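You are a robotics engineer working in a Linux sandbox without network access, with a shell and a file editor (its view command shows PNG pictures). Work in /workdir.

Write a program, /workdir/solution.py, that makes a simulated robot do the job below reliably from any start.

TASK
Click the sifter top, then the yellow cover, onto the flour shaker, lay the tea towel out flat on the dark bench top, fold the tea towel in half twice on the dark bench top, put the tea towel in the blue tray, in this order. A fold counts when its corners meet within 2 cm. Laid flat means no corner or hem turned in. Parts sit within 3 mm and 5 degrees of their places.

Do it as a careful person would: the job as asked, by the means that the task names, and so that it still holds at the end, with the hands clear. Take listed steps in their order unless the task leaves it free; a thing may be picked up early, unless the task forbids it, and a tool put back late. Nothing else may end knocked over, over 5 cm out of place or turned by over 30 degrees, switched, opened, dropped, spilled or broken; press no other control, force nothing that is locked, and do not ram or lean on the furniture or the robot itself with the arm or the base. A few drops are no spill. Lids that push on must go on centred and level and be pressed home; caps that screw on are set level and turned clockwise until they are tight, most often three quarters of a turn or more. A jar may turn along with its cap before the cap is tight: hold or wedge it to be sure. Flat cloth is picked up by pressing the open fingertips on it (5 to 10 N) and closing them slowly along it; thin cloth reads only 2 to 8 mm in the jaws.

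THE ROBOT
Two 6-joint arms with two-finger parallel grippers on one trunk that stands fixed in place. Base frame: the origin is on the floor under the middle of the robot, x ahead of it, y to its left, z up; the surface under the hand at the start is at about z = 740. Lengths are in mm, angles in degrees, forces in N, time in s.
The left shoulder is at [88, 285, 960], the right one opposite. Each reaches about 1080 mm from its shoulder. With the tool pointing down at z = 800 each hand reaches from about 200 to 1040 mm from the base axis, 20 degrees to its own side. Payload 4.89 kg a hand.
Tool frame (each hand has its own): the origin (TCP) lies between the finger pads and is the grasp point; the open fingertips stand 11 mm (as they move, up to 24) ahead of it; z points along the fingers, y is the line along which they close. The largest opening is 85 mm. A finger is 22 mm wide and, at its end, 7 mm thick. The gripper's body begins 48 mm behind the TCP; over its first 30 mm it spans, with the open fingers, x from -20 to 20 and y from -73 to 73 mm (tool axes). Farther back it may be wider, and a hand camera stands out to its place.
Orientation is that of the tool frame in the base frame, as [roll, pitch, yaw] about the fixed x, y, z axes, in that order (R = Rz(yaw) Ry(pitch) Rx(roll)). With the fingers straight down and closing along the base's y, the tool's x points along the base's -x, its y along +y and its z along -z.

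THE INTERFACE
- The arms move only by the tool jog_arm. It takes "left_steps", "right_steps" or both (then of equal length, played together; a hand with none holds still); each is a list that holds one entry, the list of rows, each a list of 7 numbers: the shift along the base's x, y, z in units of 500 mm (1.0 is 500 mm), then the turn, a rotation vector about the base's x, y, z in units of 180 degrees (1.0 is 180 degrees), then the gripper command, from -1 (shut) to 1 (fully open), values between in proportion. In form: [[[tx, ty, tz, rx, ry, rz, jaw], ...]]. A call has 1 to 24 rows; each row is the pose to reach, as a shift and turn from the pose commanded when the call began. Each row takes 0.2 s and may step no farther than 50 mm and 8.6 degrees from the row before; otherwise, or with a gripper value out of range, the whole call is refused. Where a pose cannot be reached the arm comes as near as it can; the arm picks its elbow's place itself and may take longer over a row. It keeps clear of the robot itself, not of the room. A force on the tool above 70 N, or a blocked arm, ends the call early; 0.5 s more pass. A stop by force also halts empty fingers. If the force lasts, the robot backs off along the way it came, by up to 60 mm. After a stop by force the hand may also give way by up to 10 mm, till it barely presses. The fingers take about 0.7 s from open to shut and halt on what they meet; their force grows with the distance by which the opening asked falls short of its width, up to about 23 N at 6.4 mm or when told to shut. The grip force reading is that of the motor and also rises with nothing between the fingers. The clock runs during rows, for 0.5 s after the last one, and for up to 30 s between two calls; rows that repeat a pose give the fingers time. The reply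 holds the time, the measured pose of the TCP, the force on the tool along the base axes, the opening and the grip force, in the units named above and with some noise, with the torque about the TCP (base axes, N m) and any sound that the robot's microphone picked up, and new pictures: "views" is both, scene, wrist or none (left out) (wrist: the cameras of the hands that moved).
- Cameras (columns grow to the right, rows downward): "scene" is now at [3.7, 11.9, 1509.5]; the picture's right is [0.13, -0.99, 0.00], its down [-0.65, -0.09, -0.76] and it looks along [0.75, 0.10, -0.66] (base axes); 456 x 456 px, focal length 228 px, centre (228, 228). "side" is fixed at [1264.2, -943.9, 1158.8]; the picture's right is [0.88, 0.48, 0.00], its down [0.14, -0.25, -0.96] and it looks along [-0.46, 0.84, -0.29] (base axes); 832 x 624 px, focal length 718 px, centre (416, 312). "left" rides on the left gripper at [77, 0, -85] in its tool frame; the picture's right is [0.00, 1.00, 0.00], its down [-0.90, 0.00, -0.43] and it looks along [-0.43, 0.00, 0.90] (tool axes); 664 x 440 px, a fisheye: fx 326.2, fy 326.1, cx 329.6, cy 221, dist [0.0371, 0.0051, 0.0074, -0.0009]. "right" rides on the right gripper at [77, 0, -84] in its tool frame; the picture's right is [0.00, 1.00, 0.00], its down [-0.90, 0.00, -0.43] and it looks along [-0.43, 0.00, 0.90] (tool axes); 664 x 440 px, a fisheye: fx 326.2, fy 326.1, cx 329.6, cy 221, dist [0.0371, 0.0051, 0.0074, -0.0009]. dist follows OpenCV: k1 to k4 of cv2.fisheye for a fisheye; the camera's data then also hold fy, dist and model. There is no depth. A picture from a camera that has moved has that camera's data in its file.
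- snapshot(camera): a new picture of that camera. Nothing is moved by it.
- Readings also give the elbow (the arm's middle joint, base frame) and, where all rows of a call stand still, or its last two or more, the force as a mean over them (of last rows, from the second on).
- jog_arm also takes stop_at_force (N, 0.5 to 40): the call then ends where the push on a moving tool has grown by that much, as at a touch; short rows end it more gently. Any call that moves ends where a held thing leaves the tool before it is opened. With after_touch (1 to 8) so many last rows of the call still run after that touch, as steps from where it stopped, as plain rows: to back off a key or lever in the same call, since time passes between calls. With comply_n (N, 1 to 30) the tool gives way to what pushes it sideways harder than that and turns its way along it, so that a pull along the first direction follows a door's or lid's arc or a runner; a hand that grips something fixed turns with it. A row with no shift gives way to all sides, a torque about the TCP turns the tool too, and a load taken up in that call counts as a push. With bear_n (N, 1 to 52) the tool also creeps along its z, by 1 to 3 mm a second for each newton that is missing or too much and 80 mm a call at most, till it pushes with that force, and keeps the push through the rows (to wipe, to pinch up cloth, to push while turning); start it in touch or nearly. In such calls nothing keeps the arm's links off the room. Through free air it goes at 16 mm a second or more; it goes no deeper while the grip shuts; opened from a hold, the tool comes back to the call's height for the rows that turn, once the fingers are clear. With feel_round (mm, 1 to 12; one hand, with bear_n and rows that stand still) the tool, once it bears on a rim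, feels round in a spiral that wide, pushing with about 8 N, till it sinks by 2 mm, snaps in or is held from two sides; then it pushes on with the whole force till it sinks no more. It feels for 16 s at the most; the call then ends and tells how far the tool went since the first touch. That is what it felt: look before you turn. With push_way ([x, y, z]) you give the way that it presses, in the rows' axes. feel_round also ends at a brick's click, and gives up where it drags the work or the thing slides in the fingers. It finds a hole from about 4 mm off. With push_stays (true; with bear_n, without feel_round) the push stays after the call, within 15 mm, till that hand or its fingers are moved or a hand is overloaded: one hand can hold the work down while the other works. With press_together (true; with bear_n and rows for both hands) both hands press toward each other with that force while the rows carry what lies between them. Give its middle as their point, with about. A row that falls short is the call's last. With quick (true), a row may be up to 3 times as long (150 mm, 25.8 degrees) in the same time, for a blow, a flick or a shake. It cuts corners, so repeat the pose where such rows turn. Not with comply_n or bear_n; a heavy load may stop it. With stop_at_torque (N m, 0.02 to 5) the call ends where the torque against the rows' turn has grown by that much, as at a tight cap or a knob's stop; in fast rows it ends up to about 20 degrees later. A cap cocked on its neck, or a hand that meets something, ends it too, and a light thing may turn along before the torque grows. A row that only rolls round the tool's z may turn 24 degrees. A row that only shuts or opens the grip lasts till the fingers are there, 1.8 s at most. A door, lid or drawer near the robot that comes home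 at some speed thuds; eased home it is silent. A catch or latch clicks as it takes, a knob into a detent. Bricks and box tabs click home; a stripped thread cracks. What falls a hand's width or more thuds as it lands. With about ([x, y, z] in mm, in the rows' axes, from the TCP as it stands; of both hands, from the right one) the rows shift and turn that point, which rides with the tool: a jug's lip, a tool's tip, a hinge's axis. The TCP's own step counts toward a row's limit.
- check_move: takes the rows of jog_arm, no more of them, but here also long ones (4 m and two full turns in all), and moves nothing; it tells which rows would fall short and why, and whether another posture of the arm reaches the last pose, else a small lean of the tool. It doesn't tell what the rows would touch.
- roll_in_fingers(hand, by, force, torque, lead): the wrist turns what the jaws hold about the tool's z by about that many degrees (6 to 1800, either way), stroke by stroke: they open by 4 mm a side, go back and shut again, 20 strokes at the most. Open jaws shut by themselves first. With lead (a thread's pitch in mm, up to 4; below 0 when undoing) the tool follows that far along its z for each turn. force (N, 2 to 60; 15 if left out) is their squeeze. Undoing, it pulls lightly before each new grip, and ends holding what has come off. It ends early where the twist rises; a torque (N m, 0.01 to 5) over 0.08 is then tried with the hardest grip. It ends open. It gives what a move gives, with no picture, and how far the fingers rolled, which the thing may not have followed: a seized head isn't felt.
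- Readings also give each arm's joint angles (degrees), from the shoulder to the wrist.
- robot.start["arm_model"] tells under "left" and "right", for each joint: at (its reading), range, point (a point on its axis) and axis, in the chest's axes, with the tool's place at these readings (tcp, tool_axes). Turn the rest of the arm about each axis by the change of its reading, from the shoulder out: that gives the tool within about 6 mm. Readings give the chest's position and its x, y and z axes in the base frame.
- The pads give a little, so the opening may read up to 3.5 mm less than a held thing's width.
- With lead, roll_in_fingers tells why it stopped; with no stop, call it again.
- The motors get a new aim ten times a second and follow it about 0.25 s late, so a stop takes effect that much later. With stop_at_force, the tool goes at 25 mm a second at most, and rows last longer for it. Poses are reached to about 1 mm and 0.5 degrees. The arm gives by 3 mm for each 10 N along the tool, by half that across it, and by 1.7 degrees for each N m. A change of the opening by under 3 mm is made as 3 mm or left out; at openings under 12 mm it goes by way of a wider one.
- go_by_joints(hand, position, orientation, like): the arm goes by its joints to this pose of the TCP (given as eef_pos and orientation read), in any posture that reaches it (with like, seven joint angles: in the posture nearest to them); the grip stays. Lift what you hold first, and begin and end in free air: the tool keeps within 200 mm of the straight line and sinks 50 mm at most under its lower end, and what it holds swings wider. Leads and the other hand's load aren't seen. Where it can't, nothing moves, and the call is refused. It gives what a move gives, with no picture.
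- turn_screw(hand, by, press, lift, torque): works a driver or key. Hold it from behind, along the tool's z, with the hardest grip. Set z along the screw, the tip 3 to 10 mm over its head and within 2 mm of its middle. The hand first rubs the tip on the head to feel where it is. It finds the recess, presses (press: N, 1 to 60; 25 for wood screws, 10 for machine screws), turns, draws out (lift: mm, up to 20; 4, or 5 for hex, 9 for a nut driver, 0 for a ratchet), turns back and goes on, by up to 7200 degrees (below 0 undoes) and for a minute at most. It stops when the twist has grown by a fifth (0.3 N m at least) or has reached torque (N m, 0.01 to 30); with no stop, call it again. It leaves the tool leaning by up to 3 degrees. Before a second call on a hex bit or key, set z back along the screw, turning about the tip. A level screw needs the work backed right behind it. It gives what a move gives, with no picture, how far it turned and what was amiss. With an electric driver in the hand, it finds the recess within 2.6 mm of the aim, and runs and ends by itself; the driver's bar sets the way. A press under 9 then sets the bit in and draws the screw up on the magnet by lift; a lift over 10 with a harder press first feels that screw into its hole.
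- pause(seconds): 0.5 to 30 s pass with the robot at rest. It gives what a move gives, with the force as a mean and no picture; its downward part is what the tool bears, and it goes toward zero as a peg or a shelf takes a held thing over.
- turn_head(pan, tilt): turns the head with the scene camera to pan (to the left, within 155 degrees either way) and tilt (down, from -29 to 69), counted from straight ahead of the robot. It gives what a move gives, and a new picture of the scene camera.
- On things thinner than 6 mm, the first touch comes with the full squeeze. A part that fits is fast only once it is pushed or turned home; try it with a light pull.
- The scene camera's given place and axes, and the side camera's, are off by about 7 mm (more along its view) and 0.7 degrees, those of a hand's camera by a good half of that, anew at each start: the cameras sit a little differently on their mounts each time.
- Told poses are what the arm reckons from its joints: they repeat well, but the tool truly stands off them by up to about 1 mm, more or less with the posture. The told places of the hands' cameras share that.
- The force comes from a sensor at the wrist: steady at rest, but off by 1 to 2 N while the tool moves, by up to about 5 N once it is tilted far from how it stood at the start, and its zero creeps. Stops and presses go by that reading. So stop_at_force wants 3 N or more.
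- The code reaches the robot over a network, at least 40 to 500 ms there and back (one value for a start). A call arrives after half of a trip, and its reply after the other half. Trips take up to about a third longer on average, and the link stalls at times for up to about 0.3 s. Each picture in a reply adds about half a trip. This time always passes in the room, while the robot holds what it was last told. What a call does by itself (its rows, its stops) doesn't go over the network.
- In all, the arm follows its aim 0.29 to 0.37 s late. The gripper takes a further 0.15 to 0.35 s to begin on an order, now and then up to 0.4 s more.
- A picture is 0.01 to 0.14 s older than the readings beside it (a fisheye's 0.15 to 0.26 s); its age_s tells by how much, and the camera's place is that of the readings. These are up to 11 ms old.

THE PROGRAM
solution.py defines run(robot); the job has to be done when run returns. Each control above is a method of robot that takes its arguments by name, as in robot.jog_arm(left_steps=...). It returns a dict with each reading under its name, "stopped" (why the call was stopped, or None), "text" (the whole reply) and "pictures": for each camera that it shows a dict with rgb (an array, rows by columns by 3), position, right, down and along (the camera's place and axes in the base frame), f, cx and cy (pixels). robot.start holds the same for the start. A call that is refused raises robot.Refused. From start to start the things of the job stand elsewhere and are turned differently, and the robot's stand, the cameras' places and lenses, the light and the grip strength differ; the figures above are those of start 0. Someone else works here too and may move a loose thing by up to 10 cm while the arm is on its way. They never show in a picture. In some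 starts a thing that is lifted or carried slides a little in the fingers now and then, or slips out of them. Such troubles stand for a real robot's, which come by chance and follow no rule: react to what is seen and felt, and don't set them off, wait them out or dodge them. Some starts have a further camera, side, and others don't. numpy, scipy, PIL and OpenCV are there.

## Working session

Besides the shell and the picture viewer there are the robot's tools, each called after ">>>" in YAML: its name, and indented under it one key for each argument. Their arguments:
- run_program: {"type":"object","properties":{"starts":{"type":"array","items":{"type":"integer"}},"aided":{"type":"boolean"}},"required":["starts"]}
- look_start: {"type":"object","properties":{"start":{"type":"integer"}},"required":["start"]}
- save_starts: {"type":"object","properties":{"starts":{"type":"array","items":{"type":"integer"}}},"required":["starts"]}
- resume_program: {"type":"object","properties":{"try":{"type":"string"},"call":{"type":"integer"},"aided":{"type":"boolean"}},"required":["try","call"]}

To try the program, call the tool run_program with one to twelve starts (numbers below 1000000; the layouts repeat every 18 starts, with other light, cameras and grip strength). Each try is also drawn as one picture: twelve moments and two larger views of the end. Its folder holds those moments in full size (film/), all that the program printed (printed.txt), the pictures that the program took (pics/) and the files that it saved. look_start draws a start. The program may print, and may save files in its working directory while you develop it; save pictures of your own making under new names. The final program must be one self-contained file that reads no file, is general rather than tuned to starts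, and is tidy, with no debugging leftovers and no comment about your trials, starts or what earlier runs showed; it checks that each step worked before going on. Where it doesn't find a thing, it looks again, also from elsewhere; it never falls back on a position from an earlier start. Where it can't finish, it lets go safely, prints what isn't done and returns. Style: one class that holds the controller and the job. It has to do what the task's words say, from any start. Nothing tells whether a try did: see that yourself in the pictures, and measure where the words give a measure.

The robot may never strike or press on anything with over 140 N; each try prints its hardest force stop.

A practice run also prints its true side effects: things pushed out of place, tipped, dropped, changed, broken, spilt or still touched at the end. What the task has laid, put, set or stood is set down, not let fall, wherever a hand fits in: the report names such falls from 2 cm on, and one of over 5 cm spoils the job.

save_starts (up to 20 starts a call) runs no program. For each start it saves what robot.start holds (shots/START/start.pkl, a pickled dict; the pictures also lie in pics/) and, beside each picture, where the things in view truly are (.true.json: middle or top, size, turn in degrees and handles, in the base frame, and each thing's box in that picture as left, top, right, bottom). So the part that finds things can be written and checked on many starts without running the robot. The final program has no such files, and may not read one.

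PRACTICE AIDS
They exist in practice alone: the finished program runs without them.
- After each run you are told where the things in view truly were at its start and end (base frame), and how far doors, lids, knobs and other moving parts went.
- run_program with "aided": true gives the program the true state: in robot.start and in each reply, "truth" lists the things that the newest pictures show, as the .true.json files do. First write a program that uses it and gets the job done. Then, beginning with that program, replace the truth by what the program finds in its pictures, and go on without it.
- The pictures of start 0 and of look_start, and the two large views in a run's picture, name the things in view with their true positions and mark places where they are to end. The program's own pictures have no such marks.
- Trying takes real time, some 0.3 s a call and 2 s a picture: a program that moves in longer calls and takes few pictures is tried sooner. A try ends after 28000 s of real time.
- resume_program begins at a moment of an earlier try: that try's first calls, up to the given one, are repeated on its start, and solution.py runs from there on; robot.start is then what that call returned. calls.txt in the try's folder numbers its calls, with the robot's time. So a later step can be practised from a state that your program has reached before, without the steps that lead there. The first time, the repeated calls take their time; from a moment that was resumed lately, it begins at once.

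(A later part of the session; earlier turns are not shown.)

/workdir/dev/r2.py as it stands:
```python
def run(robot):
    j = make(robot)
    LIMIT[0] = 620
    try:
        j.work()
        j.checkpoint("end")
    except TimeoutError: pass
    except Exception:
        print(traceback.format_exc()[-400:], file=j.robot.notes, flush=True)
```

```bash
cd /workdir/dev; python3 nn.py 060
```

```text
37: L#70(.19) slack T#82:382 T#96:394 !stopped in row 8 (right hand): the held thing #100 L#105(.35) T#117:433 T#131:413 str103,taut,424 L#150(.45) T#161:390 T#175:421 !again#180 str96,taut,432 L#201(.51) hem7,-1 str38,taut,337 laid#221:346 L#224(.69) hem5,-1 str19,taut,364 laid#244:403 L#247(.80) hem6,1 str23,taut,358 L#266(.88) hem1,-1 laid#284:435 L0#293(1 [315,433,315,436] 4 1 h9 [312 432 313 435]) L1#309(.51 [435,156,426,156] 7 -9 h15 g[3,11,432,435,436,439]) !end#315 !end#326 L2#334(.27 [221,160,214,155] 6 0 h17 g[3,3,4,9,12,12]) !end#341 TRAY#353(.26 [217,157,211,162] 6 h21 g[2,3,5,8,9,10]) END t=844 r2715
38: L#59(.17) T#70:413 !the jaws caught no cloth#78 L#83(.32) T#95:445 !the jaws caught no cloth#100 L#105(.43) T#117:488 str27,-,485 L#135(.59) hem8,-1 slack laid#154:175 L#157(.53) T#168:445 slack !again#174 str69,-,485 L#194(.38) T#205:462 str58,taut,467 L#224(.51) slack T#236:469 slack !again#242 str44,-,485 L#262(.57) slack slack T#275:457 !again#280 str60,-,485 L#300(.54)
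39: L#59(.19) T#70:411 slack T#85:421 str95,taut,421 L#104(.47) T#115:430 T#129:435 str79,taut,466 L#148(.29) T#159:391 T#173:404 str104,taut,397 L#192(.82) hem4,-1 laid#210:437 L0#219(1 [316,433,313,438] 6 3 h9 [315 428 314 434]) L1#235(.50 [444,151,430,159] 13 10 h16 g[6,8,433,434,436,437]) !end#241 !end#252 L2#260(.25 [215,159,214,156] 2 -5 h17 g[2,5,6,6,7,7]) !end#267 TRAY#279(.26 [216,159,213,161] 6 h21 g[3,5,5,7,8,8]) END t=648 r2110
40: L#62(.17) T#73:417 T#87:451 str55,taut,469 L#107(.57) hem6,-1 laid#125:438 L0#134(.98 [312,431,315,436] 5 -8 h9 [308 435 314 425]) L#143(.96 [301,432,309,426] 6 9 h8 [309 428 315 430]) TURN#152:300 str122,taut,373 laid#173:436 L#182(1 [315,415,314,433] 12 3 h10 [312 427 313 435]) hem4,-1 laid#200:436 L0#209(1 [315,434,315,437] 4 -3 h7 [311 428 315 438]) L#225(.53 [447,167,436,154] 20 1 h21 g[14,27,422,434,438,450]) T#236:452 !again#241 str63,taut,477 L#262(.56) T#273:440 str73,taut,462 L#292(.54)
41: L#59(.20) T#69:418 slack slack T#85:406 str111,taut,425 L#104(.49) hem7,-1 str47,taut,351 laid#124:434 L#133(.99 [308,422,311,433] 4 8 h12 [315 416 310 432]) hem4,-1 slack laid#152:434 L0#161(.99 [310,428,311,435] 5 6 h12 [314 426 306 436]) L0#170(.98 [306,429,307,430] 5 -5 h10 [315 433 308 433]) L1#186(.51 [433,157,428,153] 8 -2 h15 g[2,7,435,436,436,437]) !end#192 !end#203 L2#211(.26 [217,158,218,160] 5 2 h18 g[1,4,5,6,7,7]) !end#218 TRAY#230(.27 [220,159,215,159] 5 h21 g[2,2,3,5,6,7]) END t=502 r1624
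42: L#59(.19) T#70:343 T#84:458 str55,taut,461 L#103(.54) hem14,-1 slack str51,taut,312 laid#124:386 L#127(.40) slack T#139:452 str60,-,485 L#157(.58) T#168:473 str39,-,485 L#186(.57) T#197:451 str68,-,485 L#215(.54) hem6,-1 str21,-,382 laid#234:452 L0#243(1 [313,429,313,438] 7 -2 h9 [313 435 311 425]) L1#259(.49 [436,153,428,155] 7 5 h14 g[5,7,431,432,436,437]) !end#265 !end#276 L2#284(.26 [217,157,214,157] 2 -1 h14 g[3,7,7,7,9,10]) !end#291 TRAY#303(.26 [217,159,214,160] 3 h18 g[3,5,6,7,8,9]) END t=718 r2296
44: ![958. 710. 896.] is out of the left hand's rea#21 ![958. 710. 896.] is out of the left hand's rea#23 ![958. 710. 896.] is out of the left hand's rea#25 ![958. 710. 896.] is out of the left hand's rea#27 ![958. 710. 896.] is out of the left hand's rea#29 END t=44 r76
47: L#49(.19) T#60:405 T#74:441 str71,taut,454 L#93(.42) hem6,1 L#110(.44) slack slack T#131:461 str54,taut,472 L#150(.51) hem15,1 slack slack str59,taut,323 L#171(.48) slack T#183:430 T#197:402 str108,taut,440 L#216(.59) hem2,-1 laid#234:433 L0#243(1 [314,434,313,434] 6 6 h12 [313 435 302 422]) L0#252(.98 [308,433,308,429] 4 -2 h10 [313 432 306 432]) L1#268(.51 [441,154,429,156] 6 8 h16 g[1,11,435,435,436,436]) !end#274 !end#285 L2#293(.26 [218,158,211,156] 4 -2 h17 g[2,5,6,10,11,12]) !end#300 TRAY#312(.26 [220,161,211,161] 8 h21 g[2,7,7,11,11,12]) END t=664 r2336
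49: L#59(.18) T#70:443 str77,taut,444 L#89(.43) slack T#101:453 !again#106 str71,taut,453 L#127(.46) hem15,-1 slack str52,taut,344 laid#148:390 L#151(.76) hem7,1 L#168(.92 [293,436,295,420] 18 -12 h29 [274 415 254 425]) TURN#177:271 str151,taut,236 laid#197:429 L#206(.85) hem3,1 str26,taut,360 L#225(.88) hem1,-1 laid#243:438 L#252(.94 [277,430,325,442] 29 7 h22 [231 425 282 394]) hem3,-1 laid#270:439 L#279(.95 [281,433,327,439] 27 10 h28 [223 423 287 397]) T#290:484 str30,-,485 L#308(.56)
50: L#59(.18) T#70:423 T#84:451 str64,taut,465 L#103(.56) hem7,-1 laid#121:406 L0#130(.98 [313,429,315,432] 4 -8 h11 [308 433 316 429]) L0#139(.98 [308,428,306,430] 4 7 h10 [313 431 314 431]) L#155(.50 [432,154,415,158] 8 3 h14 g[1,8,434,435,437,438]) T#166:428 T#180:458 slack slack !again#195 slack str63,taut,471 L#217(.48) hem10,-1 str37,taut,313 laid#237:7995 L#240(.52) hem10,-1 slack str41,taut,292 laid#261:1203 L#264(.41) !stopped in row 5 (left hand): the held thing l#268 L#273(.43) hem10,-1 slack str36,taut,347 laid#294:2623 L#297(.38)
51: L#72(.19) T#83:416 slack T#98:443 slack slack !again#105 str72,taut,464 L#126(.55) hem8,-1 !stopped in row 5 (right hand): the held thing #131 L#136(.53) hem8,-1 slack slack str34,taut,365 laid#166:426 L#175(.98 [311,433,312,428] 10 6 h11 [309 417 309 430]) TURN#184:324 str98,-,382 laid#204:442 L#213(.97 [309,407,313,416] 17 7 h14 [308 431 274 392]) TURN#222:360 slack str62,-,378 laid#242:438 L#251(.98 [310,429,314,437] 16 6 h12 [304 416 307 436])
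52: L#49(.19) T#60:385 T#74:371 str145,taut,388 L#93(.55) T#104:414 T#118:394 !again#123 str126,taut,375 L#144(.36) T#155:407 !again#163 T#176:444 !the jaws caught no cloth#181 L#186(.45) T#198:421 T#212:442 str75,taut,461 L#231(.55)
```

```bash
cd /workdir/dev; cat pv.py; python3 pv.py 4 1.5 570,1000,-110,600 '060_start38/135*' '060_start38/194*' '060_start38/224*' '060_start38/262*' '060_start38/300*' '060_start42/157*' '060_start42/186*' '060_start42/215*' '060_start49/308*' '060_start40/262*' '060_start40/292*' '060_start52/231*' '060_start37/150*' '060_start39/104*' '060_start39/148*' '060_start49/089*'
```

```text
import sys,glob,pickle,cv2,numpy as np
sys.path.insert(0,'/workdir/dev')
from geo import ortho
def tile(f,box,res=1.0,z=742,mark=True):
    d=pickle.load(open(f,'rb')); p=d['pic']
    im=ortho(p,*box,z,res)[:,:,::-1].copy()
    t=d['truth'].get('tea towel')
    if t and mark:
        for k,c in enumerate(t["own_corners"]): cv2.circle(im,(int((box[3]-c[1])/res),int((box[1]-c[0])/res)),2,(0,200,0) if k%2==0 else (255,0,0),-1)
    cv2.putText(im,f.split('/')[-2][4:]+' '+f.split('/')[-1][:-4],(3,14),0,0.45,(0,255,255),1)
    return im
def sheet(ims,cols,out='/workdir/tmp/a.png'):
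    while len(ims)%cols: ims.append(ims[0]*0)
    cv2.imwrite(out,np.vstack([np.hstack(ims[i:i+cols]) for i in range(0,len(ims),cols)]))
if __name__=='__main__':
    cols=int(sys.argv[1]); res=float(sys.argv[2]); box=[int(x) for x in sys.argv[3].split(',')]
    fs=[f for a in sys.argv[4:] for f in sorted(glob.glob('/workdir/runs/'+a+'.pkl'))]
    sheet([tile(f,box,res) for f in fs],cols)
```

View /workdir/tmp/a.png

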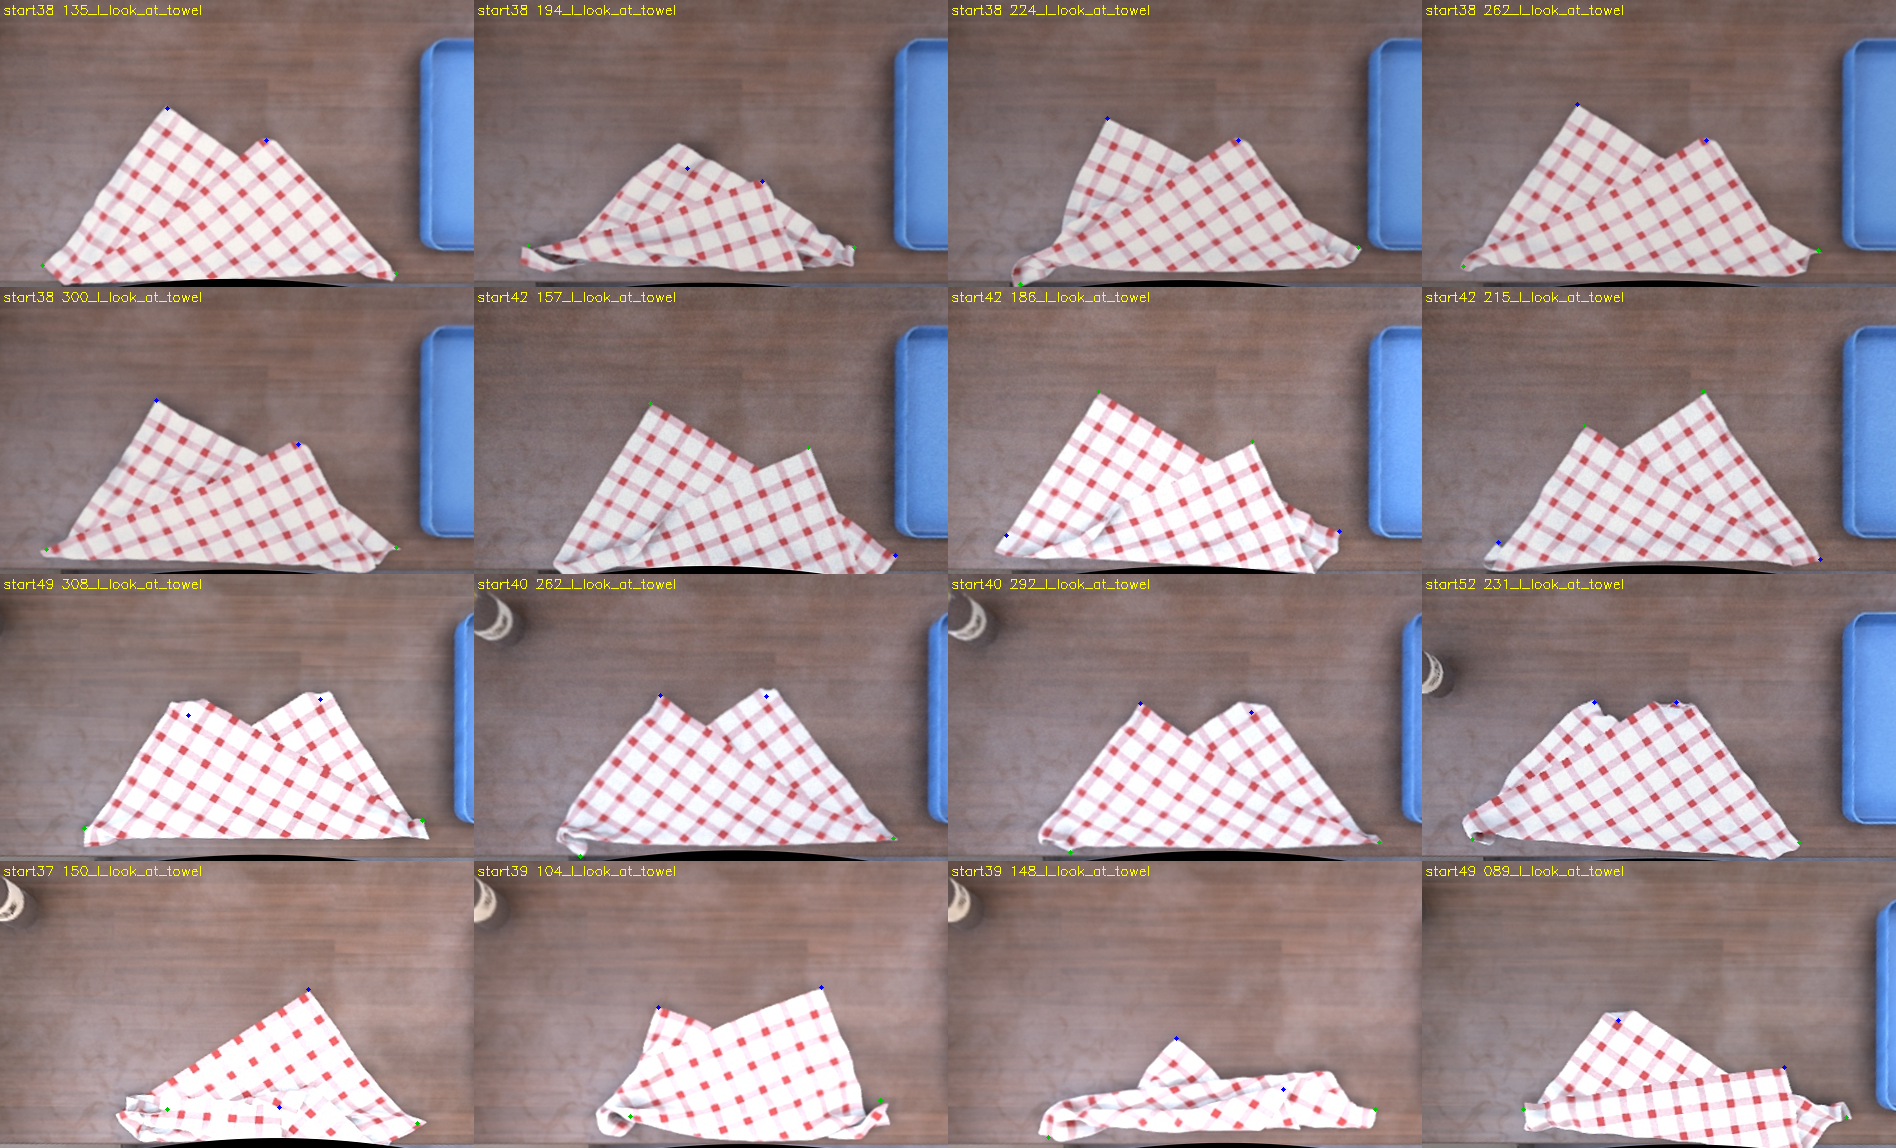

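```bash
cd /workdir/dev; wc -l p*.py devwrap.py r2.py; cat p4_towel.py
```

```text
  262 p0_head.py
  148 p1_motion.py
  150 p2_vision.py
  186 p3_lids.py
  404 p4_towel.py
   42 p5_job.py
   18 pv.py
   85 devwrap.py
    9 r2.py
 1304 total
    # ---------------------------------------------------------------- handling cloth

    def towel_side(self):
        """Where the right side of the spread towel is to lie: clear of the tray and within both arms' reach."""
        return max(self.tray[:, 1].max() + 28, -70.0)

    def left_rest(self):
        return at((self.front + 120, self.towel_side() + 500), 300), fingers_down(-30), OPEN

    def look_at_towel(self, height=1.0):
        """A picture from above through the left hand's camera, and the towel's outline in it."""
        self.move({RIGHT: self.right_rest()})
        for dx, dy in ((0, 0), (60, 150), (-40, -120), (100, 0)):
            goal = at((self.front + 190 + dx, self.towel_side() + 250 + dy), 400)
            self.travel({LEFT: (goal, self.leaning_to_reach(LEFT, goal, 0), OPEN)}, 130)
            picture = self.picture(LEFT)
            outline = self.find_towel(picture, height)
            if outline is not None:
                return picture, outline
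        raise RuntimeError("the towel is not to be seen")

    def tips(self, hand):
        return self.aim[hand][0] + self.aim[hand][1].apply([0, 0, REACH_OF_TIPS])

    def tips_at(self, hand, point, yaw, least=0.0, toward=None, splay=0.0):
        """Pose of the hand, as upright as its reach allows, with the shut fingertips at a point."""
        rotation = self.leaning_to_reach(hand, point, yaw, least, toward, REACH_OF_TIPS, splay)
        return point - rotation.apply([0, 0, REACH_OF_TIPS]), rotation

    def touch_down(self, goals, force, offsets=None):
        """Bring the fingertips to poses just over the cloth, from above or from offsets, and let them bear on it."""
        close = all(np.linalg.norm(self.aim[hand][0] - goal[0]) < 70 for hand, goal in goals.items())
        self.travel({hand: (position + (offsets[hand] if offsets else 35 * UP), *rest)
                     for hand, (position, *rest) in goals.items()}, 0 if close else 110, rest=0)
        self.move({hand: (goal[0],) for hand, goal in goals.items()}, step=25, rest=1)
        self.move({hand: (None,) for hand in goals}, rest=3, bear_n=force)

    def pinching_pose(self, hand, point, ridge, width):
        """Both fingertips level at a point, closing across the ridge or, if that is out of reach, another way."""
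        middle = -60 if hand == LEFT else 60
        for turn, lean in itertools.product((0, 20, -20, 90, 45, -45), (0, 6, -6, 12, -12, 18, -18, 25, -25, 32, -32, 38, -38)):
            rotation = fingers_down(middle + (bearing(ridge) + turn - middle + 90) % 180 - 90, lean)
            position = point + 11 * abs(np.sin(np.radians(lean))) * UP - rotation.apply([0, 0, tip_reach(width)])
            if all(self.reaches(hand, position + lift * UP, rotation) for lift in (0, 95)):
                return position, rotation, width
        raise RuntimeError(f"the towel is out of the {hand} hand's reach")

    def slide_fingers(self, goals, shares, force):
        """Take the jaws through shares of their openings while the fingertips bear on the cloth."""
        # A hair's shift in each row keeps the fingers moving steadily instead of halting at every step.
        self.play({hand: [(self.aim[hand][0] + [0.2 * (i % 2), 0, 0], rotation, width * share) for i, share in enumerate(shares, 1)]
                   for hand, (_, rotation, width) in goals.items()}, bear_n=force)

    def pinch(self, goals, forces=(7,), good=None):
        """Press each hand's open fingertips on the cloth at (position, rotation, opening) and close them along it.

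        While the catch is not good, spread it out again and try the next force.
        """
        self.touch_down(goals, forces[0])
        for force, after in zip(forces, (*forces[1:], None)):
            self.slide_fingers(goals, np.arange(5, -3, -1).clip(0) / 6, force)
            self.move({hand: [(self.aim[hand][0] + lift * UP,) for lift in (0.5, 1, 2, 4, 7)] for hand in goals})
            self.grip(list(goals))
            if after is None or good():
                break
            self.note("again")
            self.move({hand: (self.aim[hand][0] - 7 * UP,) for hand in goals}, step=4)
            self.held = {hand: least for hand, least in self.held.items() if hand not in goals}
            self.slide_fingers(goals, np.arange(1, 7).clip(0, 4) / 3.2, force)
            self.move({hand: (self.aim[hand][0] + 15 * UP,) for hand in goals}, stop_at_force=30)
            self.move(goals, rest=2, stop_at_force=30)
            self.move({hand: (None,) for hand in goals}, rest=3, bear_n=after)
        self.move({hand: (self.aim[hand][0] + 10 * UP,) for hand in goals}, step=8)

    def grip(self, hands):
        """Shut the jaws firmly on cloth. Having halted on a fold that then gave way, they need a fresh order."""
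        if any(self.jaw[hand] for hand in hands):
            self.set_jaws({hand: [0] for hand in hands})
        for _ in range(2):
            slack = [hand for hand in hands if self.now[hand + "_grasp_force"] < 14]
            if slack:
                self.note("slack", *[(self.opening(h) * 10, self.now[h + "_grasp_force"]) for h in slack])
                self.set_jaws({hand: [3.3, 0, 0] for hand in slack})
        self.note("pinch", *[(self.opening(h) * 10, self.now[h + "_grasp_force"]) for h in hands])
        self.held.update({hand: 0.6 for hand in hands if self.opening(hand) > 0.9})
        if not all(hand in self.held for hand in hands):
            raise RuntimeError("the jaws caught no cloth")

    def pinch_at(self, spots, ridge, width, *more):
        self.pinch({hand: self.pinching_pose(hand, at(spot, 8), ridge, width) for hand, spot in spots.items()}, *more)

    def pinch_tip(self, hand, outline, outward, forces):
        """Pinch the top layer of the end that sticks out: a pointed end across, a flat corner along a hem."""
        tip, *edges = tip_of(outline, outward)
        spot, ridge, width = tip + 30 * unit(sum(edges)), sum(edges), 32.0
        if edges[0] @ edges[1] < 0.45:
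            ridge, other = sorted(edges, key=lambda edge: edge @ outward[:2])
            spot, width = spot_on_cloth(outline, tip, ridge, unit(other - (other @ ridge) * ridge)), 40.0
        self.pinch_at({hand: spot}, ridge, width, forces, lambda: self.opening(hand) < ONE_LAYER + 0.4)

    def lead(self, sides, path, step=30.0, rest=0):
        """Lead the fingertips, closing along x, through (x, height, least lean), each hand at its own y."""
        yaws = {hand: 90 if self.aim[hand][1].apply([1, 0, 0])[1] < 0 else -90 for hand in sides}
        splay = 12 if 0 < np.ptp(list(sides.values())) < 200 else 0
        self.move({hand: [self.tips_at(hand, at((x, y), height), yaws[hand], lean, 0, splay)
                          for x, height, lean in path] for hand, y in sides.items()}, step=step, rest=rest)

    def hang(self, sides, x, length, lean=0):
        """Lift the cloth clear of the bench and let it come to rest hanging at x."""
        self.move({hand: (at(self.aim[hand][0], max(self.aim[hand][0][2] - BENCH_Z, 100)),) for hand in sides})
        self.lead(sides, [((x + self.aim[RIGHT][0][0]) / 2, length + 35, lean), (x, length + 35, lean)], rest=4)
        self.shot("hang")

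    def lay_down(self, sides, length, end, drag, lean=40):
        """Lay the held cloth down toward the robot, so that its free end trails flat behind the fingertips."""
        self.hang(sides, end + length + drag, length, 15)
        self.lead(sides, [(end + length + drag - 10, length + 5, 20), (end + 40, 40, lean), (end, 12, lean)], step=22)
        self.shot("down")

    def lay_away(self, sides, length, end, lean, back=0.0):
        """Draw the held cloth in over the bench's edge, which turns out its hanging corners, and lay it down."""
        self.hang(sides, self.front - 30, length)
        last = [(end + back, 42, lean)] if back else [(end - 30, 40, 0.7 * lean)]
        self.lead(sides, [(self.front - 30, length - 80, 0), (self.front + 0.45 * length, 0.3 * length + 20, 0),
                          *last, (end, 12, lean)], step=25)
        self.shot("away")

    def release(self, hands, shift=(0, 0), opening=30):
        """Open the jaws, draw them off the cloth by a level shift and rise."""
        self.let_go({hand: opening for hand in hands})
        self.move({hand: [(self.aim[hand][0] + [*shift, height],) for height in (15, 100)] for hand in hands})

    # ---------------------------------------------------------------- spreading the towel

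    def trail(self):
        """Let the towel hang from the left hand and draw it out in a line; gives its outline and direction."""
        side = self.towel_side()
        top, end = at((self.front + 230, side + 10), 550), at((self.front + 45, self.left_end - 165), 36)
        rise = at(0.5 * (self.aim[LEFT][0] + top), 480)
        hanging = self.leaning_to_reach(LEFT, top, -70, least=30)
        self.move({LEFT: [(at(self.aim[LEFT][0], 200),), (rise, hanging), (top,)]}, rest=3)
        self.move({LEFT: [(at(0.25 * top + 0.75 * end, 120), fingers_down(-75)), (end,)]}, step=35)
        view = at((self.front + 150, side + 130), 290)
        self.move({RIGHT: (view, self.leaning_to_reach(RIGHT, view, 10))}, rest=1)
        outline = self.find_towel(self.picture(RIGHT), 5.0)
        if outline is None:
            raise RuntimeError("the trailed towel is not to be seen")
        return outline, unit((top - end)[:2])

    def shake_out(self, outline, folded):
        """The lowest point of a hanging towel is a corner. Held by two such, it drapes with a long hem on top."""
        middle, shoulder = outline.mean(0), self.shoulder(LEFT)[:2]
        outward = unit(max(outline, key=lambda point: np.linalg.norm(point - middle) + 0.3 * point[1]
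                           - 3 * max(0, np.linalg.norm(point - shoulder) - 880)) - middle)
        if folded:
            outward = heading(-135)                     # where the folds leave the corners
        for least in (440, 365, 0):
            self.pinch_tip(LEFT, outline, outward, (6,) if least == 440 else (6, 4))
            outline, outward = self.trail()
            length = np.linalg.norm(tip_of(outline, outward)[0] - self.aim[LEFT][0][:2])
            self.note("trail", length)
            if length > least:
                break
            self.move({RIGHT: self.right_rest()})
            self.release([LEFT])
        self.pinch_tip(RIGHT, outline, outward, (6, 4))
        span = max(self.stretch(485 - np.linalg.norm((self.tips(LEFT) - self.tips(RIGHT))[:2])) - 8, 260)
        side = self.towel_side() + 30
        self.lay_down({RIGHT: side, LEFT: side + span}, 280, self.front + 40, 70, lean=15)
        self.release(HANDS)

    def stretch(self, slack):
        """Draw the hands apart by so much, or until the cloth between them is taut; gives their distance."""
        self.move({hand: (self.aim[hand][0] + 25 * UP,) for hand in HANDS})
        along = unit((self.tips(LEFT) - self.tips(RIGHT)) * [1, 1, 0])
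        taut = slack > 8 and not self.move({hand: (self.aim[hand][0] + side * slack / 2 * along,)
                                            for hand, side in SIDE.items()}, step=2, stop_at_force=3.5)
        if taut:
            self.move({hand: (self.aim[hand][0] - 3 * side * along,) for hand, side in SIDE.items()})
        self.note("stretch", slack, str(taut), np.linalg.norm((self.tips(LEFT) - self.tips(RIGHT))[:2]))
        return np.linalg.norm((self.tips(LEFT) - self.tips(RIGHT))[:2]) + (max(slack, -5) if slack <= 8 else 0)

    def lay_by_hem(self, outline, right, left, inward):
        """Take the towel by the ends of a long hem and lay it out afresh, the same face up."""
        along = unit(left - right)
        spots = {RIGHT: spot_on_cloth(outline, right, along, inward), LEFT: spot_on_cloth(outline, left, -along, inward)}
        self.pinch_at(spots, along, 44.0)
        span = self.stretch(TOWEL_LONG - 6 - np.linalg.norm(left - right))
        sides = {hand: self.towel_side() + (TOWEL_LONG + side * span) / 2 for hand, side in SIDE.items()}
        if inward[0] > 0:
            self.lay_down(sides, 285, self.front + 25, 70, lean=25)
            self.release(HANDS, (-20, 0))
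        else:
            self.lay_away(sides, 285, self.front + 365, lean=28, back=15)
            self.release(HANDS, (10, 0))
            self.draw_flat()

    def slide_corners(self, outline, corners, shifts):
        """Press a corner flat under each hand's shut fingertips and slide it by that hand's shift."""
        goals, offsets = {}, {}
        for hand, side in SIDE.items():
            corner = min(outline, key=lambda point: np.linalg.norm(point - corners[hand]))
            spot = corner + [10 * np.sign(outline[:, 0].mean() - corner[0]), -12 * side]
            goals[hand], offsets[hand] = (*self.tips_at(hand, at(spot, 6), -90 * side), 0), [0, -20 * side, 20]
        self.touch_down(goals, 7, offsets)
        self.move({hand: (self.aim[hand][0] + [*shifts[hand], 0],) for hand in HANDS}, step=10, rest=2)
        self.shot("slid")
        self.move({hand: (self.aim[hand][0] + 60 * UP,) for hand in HANDS})

    def draw_flat(self):
        """Slide the towel by its near corners toward the bench's edge; that draws its far hem out."""
        _, outline = self.look_at_towel()
        right, *_, left = quadrangle(outline)[0]
        self.note("laid", np.linalg.norm(left - right))
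        if abs(np.linalg.norm(left - right) - TOWEL_LONG) < 25:
            ends = {RIGHT: right, LEFT: left}
            self.slide_corners(outline, ends, {hand: [self.front + 25 - ends[hand][0], 2 * side] for hand, side in SIDE.items()})

    def square_up(self, outline, corners):
        """Pull out the diagonal that is too short."""
        error = skew(corners)
        right, left = corners[[0, 2]] if error < 0 else corners[[1, 3]]
        pull = (4 + 1.3 * abs(error)) * unit(left - right)
        self.slide_corners(outline, {RIGHT: right, LEFT: left}, {RIGHT: -pull, LEFT: pull})

    def turn_round(self, corners):
        """Twirl the spread towel half round under two fingertips and lay it out by what was its near hem."""
        start, roomy = corners.mean(0), np.array([self.front + 200, self.tray[:, 1].max() + 280])
        ways = {hand: [(*self.tips_at(hand, at(start + (roomy - start) * min(1, turn / 30), 6) + 115 * side * heading(180 - turn),
                                      90 - turn), 0) for turn in range(0, 197, 7)] for hand, side in SIDE.items()}
        self.touch_down({hand: way[0] for hand, way in ways.items()}, 5)
        self.move({hand: [(position + (self.aim[hand][0] - way[0][0]) * UP, *rest) for position, *rest in way[1:]]
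                   for hand, way in ways.items()}, bear_n=5)
        self.move({hand: (self.aim[hand][0] + 60 * UP,) for hand in HANDS})
        _, outline = self.look_at_towel()
        _, right, left, _ = quadrangle(outline)[0]
        self.note("turned", np.linalg.norm(left - right))
        self.lay_by_hem(outline, right, left, heading(bearing(left - right) + 90)[:2])

    # ---------------------------------------------------------------- folding the towel

    def fold_once(self, corners):
        """Lift the towel by both ends of its long middle line, swing it round and lay it down doubled toward the left."""
        right, left = corners[:2].mean(0), corners[2:].mean(0)
        middle, half, start = (left + right) / 2, np.linalg.norm(left - right) / 2 - 18, bearing(left - right)
        splays = {RIGHT: 0, LEFT: 27}

        def poses(centre, height, yaw, lean=0):
            return {hand: self.tips_at(hand, at(centre, height) + side * (half + 1) * heading(yaw), yaw,
                                       lean * (hand == LEFT), -90 if lean else None, splays[hand]) for hand, side in SIDE.items()}

        goals = {}
        for hand, side in SIDE.items():
            rotation = fingers_down(start, splays[hand])
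            spot = at(middle, 8 + splays[hand] / 5) + side * half * heading(start)
            goals[hand] = (spot - rotation.apply([0, 0, tip_reach(44)]), rotation, 44)
        self.pinch(goals)
        x, y = self.front + 15 + TOWEL_LONG / 2, max(self.towel_side() + 10, -5)
        swing = [poses(middle + ([x, y] - middle) * share, 200, start * (1 - share)) for share in np.linspace(0, 1, 9)]
        stages = [poses(middle, 100, start), *swing, poses((x, y), 170, 0)]
        self.move({hand: [stage[hand] for stage in stages] for hand in HANDS}, step=25, rest=4)
        self.shot("hang")
        stages = [poses((x, y + 65), 125, 0), poses((x, y + 190), 38, 0, 15), poses((x, y + 220), 10, 0, 22)]
        self.move({hand: [stage[hand] for stage in stages] for hand in HANDS}, step=20)
        self.shot("down")
        self.release(HANDS, (0, 20))

    def fold_again(self, corners):
        """Let the strip hang by one end, draw its other end in over the bench's edge and lay the held end onto that."""
        sides = self.take_near_end(corners, 20)
        self.lead(sides, [(self.front + 130, 430, 10)], step=25)
        sides = {hand: self.towel_side() + 70 + y - sides[RIGHT] for hand, y in sides.items()}
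        self.lead(sides, [(self.front - 30, 440, 0)], step=20, rest=4)
        self.lead(sides, [(self.front - 30, 320, 0), (self.front + 365, 140, 20)], step=25)
        self.lead(sides, [(self.front + 255, 175, 20), (self.front + 125, 85, 28)], step=22, rest=1)
        self.shot("back")
        x, right = self.near_corner()
        sides = {hand: right + GRIP_INSET - 3 + y - sides[RIGHT] for hand, y in sides.items()}
        self.lead(sides, [(x + 50, 45, 35), (x + 16, 19, 45)], step=15, rest=1)
        self.shot("placed")
        self.release(HANDS, (-25, 0), 16)
        self.shot("released")

    def near_corner(self):
        """Where the near end and the right side of the folded towel meet on the bench."""
        outline = self.find_towel(self.picture(RIGHT), 3.0, 105.0)
        if outline is None:
            raise RuntimeError("the towel's near end is not to be seen")
        y = outline[outline[:, 0] < outline[:, 0].min() + 30, 1].min()
        self.note("end", outline[outline[:, 1] < y + 40, 0].min(), y)
        return outline[outline[:, 1] < y + 40, 0].min(), y

    def take_near_end(self, corners, overhang):
        """Slide the folded towel's near end out over the bench's edge, take all its layers by their faces and lift it."""
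        spots = {RIGHT: corners[0] + [0, 28], LEFT: corners[3] - [0, 28]}
        self.touch_down({hand: (*self.tips_at(hand, at(spot + [62, 0], 9), -90 * SIDE[hand], splay=15), 0)
                         for hand, spot in spots.items()}, 6)
        self.move({hand: [(self.aim[hand][0] + [self.front - overhang - spot[0], 0, lift],) for lift in (0, 0, 70)]
                   for hand, spot in spots.items()}, step=18)
        self.lead({hand: spot[1] for hand, spot in spots.items()}, [(self.front - 55, 110, 25)], step=45, rest=1)
        _, right = self.near_corner()
        sides, ways = {RIGHT: right + GRIP_INSET, LEFT: right + TOWEL_SHORT / 2 - GRIP_INSET - 3}, {}
        path = ((-50, 10, 44), (-35, -24, 44), (-5, -26, 44), (-5, -17, 44), (-9, -8, 44),
                (-8, -3, 33), (-6, 1, 22), (-5, 4, 11), (-4, 7, 0))     # of the lower fingertip, with the opening
        for hand, y in sides.items():
            rotation = fingers_down(-90 * SIDE[hand], 60 if hand == LEFT else 72, 0) * Rotation.from_euler("y", -12, degrees=True)
            ways[hand] = [(at((self.front + dx, y), height) - rotation.apply([0, -SIDE[hand] * jaw / 2, tip_reach(jaw)]), rotation, jaw)
                          for dx, height, jaw in path]
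        self.travel({hand: way[0] for hand, way in ways.items()}, 110, rest=0)
        self.move({hand: way[1:3] for hand, way in ways.items()}, step=15, rest=1)
        self.closeup("under")
        self.move({hand: way[3:5] for hand, way in ways.items()}, step=5, rest=1)
        self.closeup("scoop")
        self.move({hand: way[5:] for hand, way in ways.items()})
        self.grip(HANDS)
        self.closeup("grip")
        self.lead(sides, [(self.front + 25, 75, 55), (self.front + 80, 160, 35), (self.front + 150, 255, 20)], step=22)
        return sides

    def put_in_tray(self, corners):
        """Carry the folded towel by its open end and lay it down in the tray."""
        if not self.find_tray(self.picture(RIGHT)):
            self.search_tray()
        sides = self.take_near_end(corners, 26)
        x, y = self.tray.mean(0)
        sides = {hand: y + side * np.ptp(list(sides.values())) / 2 for hand, side in SIDE.items()}
        self.lead(sides, [(x + 60, 260, 20), (x + 120, 255, 20)], step=25, rest=4)
        self.lead(sides, [(x + 115, 200, 25), (x - 45, 50, 32), (x - 85, 20, 35)], step=22)
        self.shot("placed")
        self.release(HANDS, (-20, 0), 20)
        self.move({LEFT: self.left_rest(), RIGHT: self.right_rest()}, rest=1)
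        outline = self.find_towel(self.picture(RIGHT), 10.0)
        if outline is None or any(cv2.pointPolygonTest(np.float32(self.tray), point, True) < -5 for point in outline):
            raise RuntimeError("the towel is not inside the tray")
        corners, misfit = quadrangle(outline)
        self.note("tray", side_lengths(corners), misfit)
        return times_folded(corners, misfit, 8.0) == 2

    def fetch_back(self, outline):
        """Bring a towel that lies in or on the tray back to the bench."""
        inner = max(outline[::5], key=lambda point: point[1] - abs(point[0] - self.tray[:, 0].mean()))
        spot = np.clip(outline.mean(0) + 0.5 * (inner - outline.mean(0)), self.tray.min(0) + 70, self.tray.max(0) - 70)
        self.move({LEFT: self.left_rest()})
        self.pinch({RIGHT: self.pinching_pose(RIGHT, at(spot, 14), heading(90), 50.0)})
        self.put_down()

    def put_down(self):
        """Lift whatever cloth the hands hold over the middle of the bench and lower it there in a heap."""
        shift = max(0, self.towel_side() + 130 - min(self.tips(hand)[1] for hand in self.held))
        self.move({hand: (at(self.aim[hand][0], max(self.aim[hand][0][2] - BENCH_Z, 200)),) for hand in self.held})
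        self.lead({hand: self.tips(hand)[1] for hand in self.held}, [(self.front + 150, 430, 0)])
        self.lead({hand: self.tips(hand)[1] + shift for hand in self.held}, [(self.front + 200, 430, 0), (self.front + 230, 30, 0)])
        self.release(list(self.held))

    def hands_off(self):
        """Get rid of any cloth gently and take the hands away."""
        if any(self.tips(hand)[2] > BENCH_Z + 70 or self.tips(hand)[0] < self.front + 10 for hand in self.held):
            idle = {hand: self.left_rest() if hand == LEFT else self.right_rest() for hand in HANDS if hand not in self.held}
            if idle:
                self.travel(idle, 150)
            self.put_down()
        self.let_go({hand: max(40, self.jaw[hand]) for hand in HANDS})
        self.move({hand: (at(self.aim[hand][0], max(150, self.aim[hand][0][2] - BENCH_Z)),) for hand in HANDS})

    def work_on_towel(self):
        """Look at the towel and take the one step that its shape calls for; True once it lies folded in the tray."""
        picture, outline = self.look_at_towel(1.0 + 2.5 * (0 if self.folds is None else self.folds + 1))
        corners, misfit = quadrangle(outline)
        shape = times_folded(corners, misfit)
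        self.note("look", str(shape), side_lengths(corners), misfit, skew(corners))
        was_folded = self.folds is not None
        in_order = shape == 0 or self.folds is not None and shape in (self.folds, self.folds + 1)
        self.folds = shape if in_order else None
        hems = long_hems(picture, outline)
        if outline[:, 1].mean() < self.tray[:, 1].max():
            self.fetch_back(outline)
        elif self.folds == 0 and abs(skew(corners)) > 5 and self.squarings < 1:
            self.squarings += 1
            self.square_up(outline, corners)
        elif self.folds == 0:
            self.checkpoint("flat")
            self.squarings = 0
            self.lays = []
            self.fold_once(corners)
        elif self.folds == 1:
            self.checkpoint("f1")
            self.fold_again(corners)
        elif self.folds == 2:
            self.checkpoint("f2")
            return self.put_in_tray(corners)
        elif len(self.lays) < 6 and flawed_far_only(outline, corners):
            self.lays.append(FAR)
            self.turn_round(corners)
        elif len(self.lays) < 6 and hems:
            liked = NEAR if self.lays[-1:] == [FAR] and not is_spread(corners) else FAR
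            flaw, right, left, inward = min(hems, key=lambda hem: hem[0] - 3 * liked * np.sign(hem[3][0]))
            self.lays.append(np.sign(inward[0]))
            self.note("hem", flaw, self.lays[-1])
            self.lay_by_hem(outline, right, left, inward)
        else:
            self.lays = []
            self.shake_out(outline, was_folded)
        return False
```

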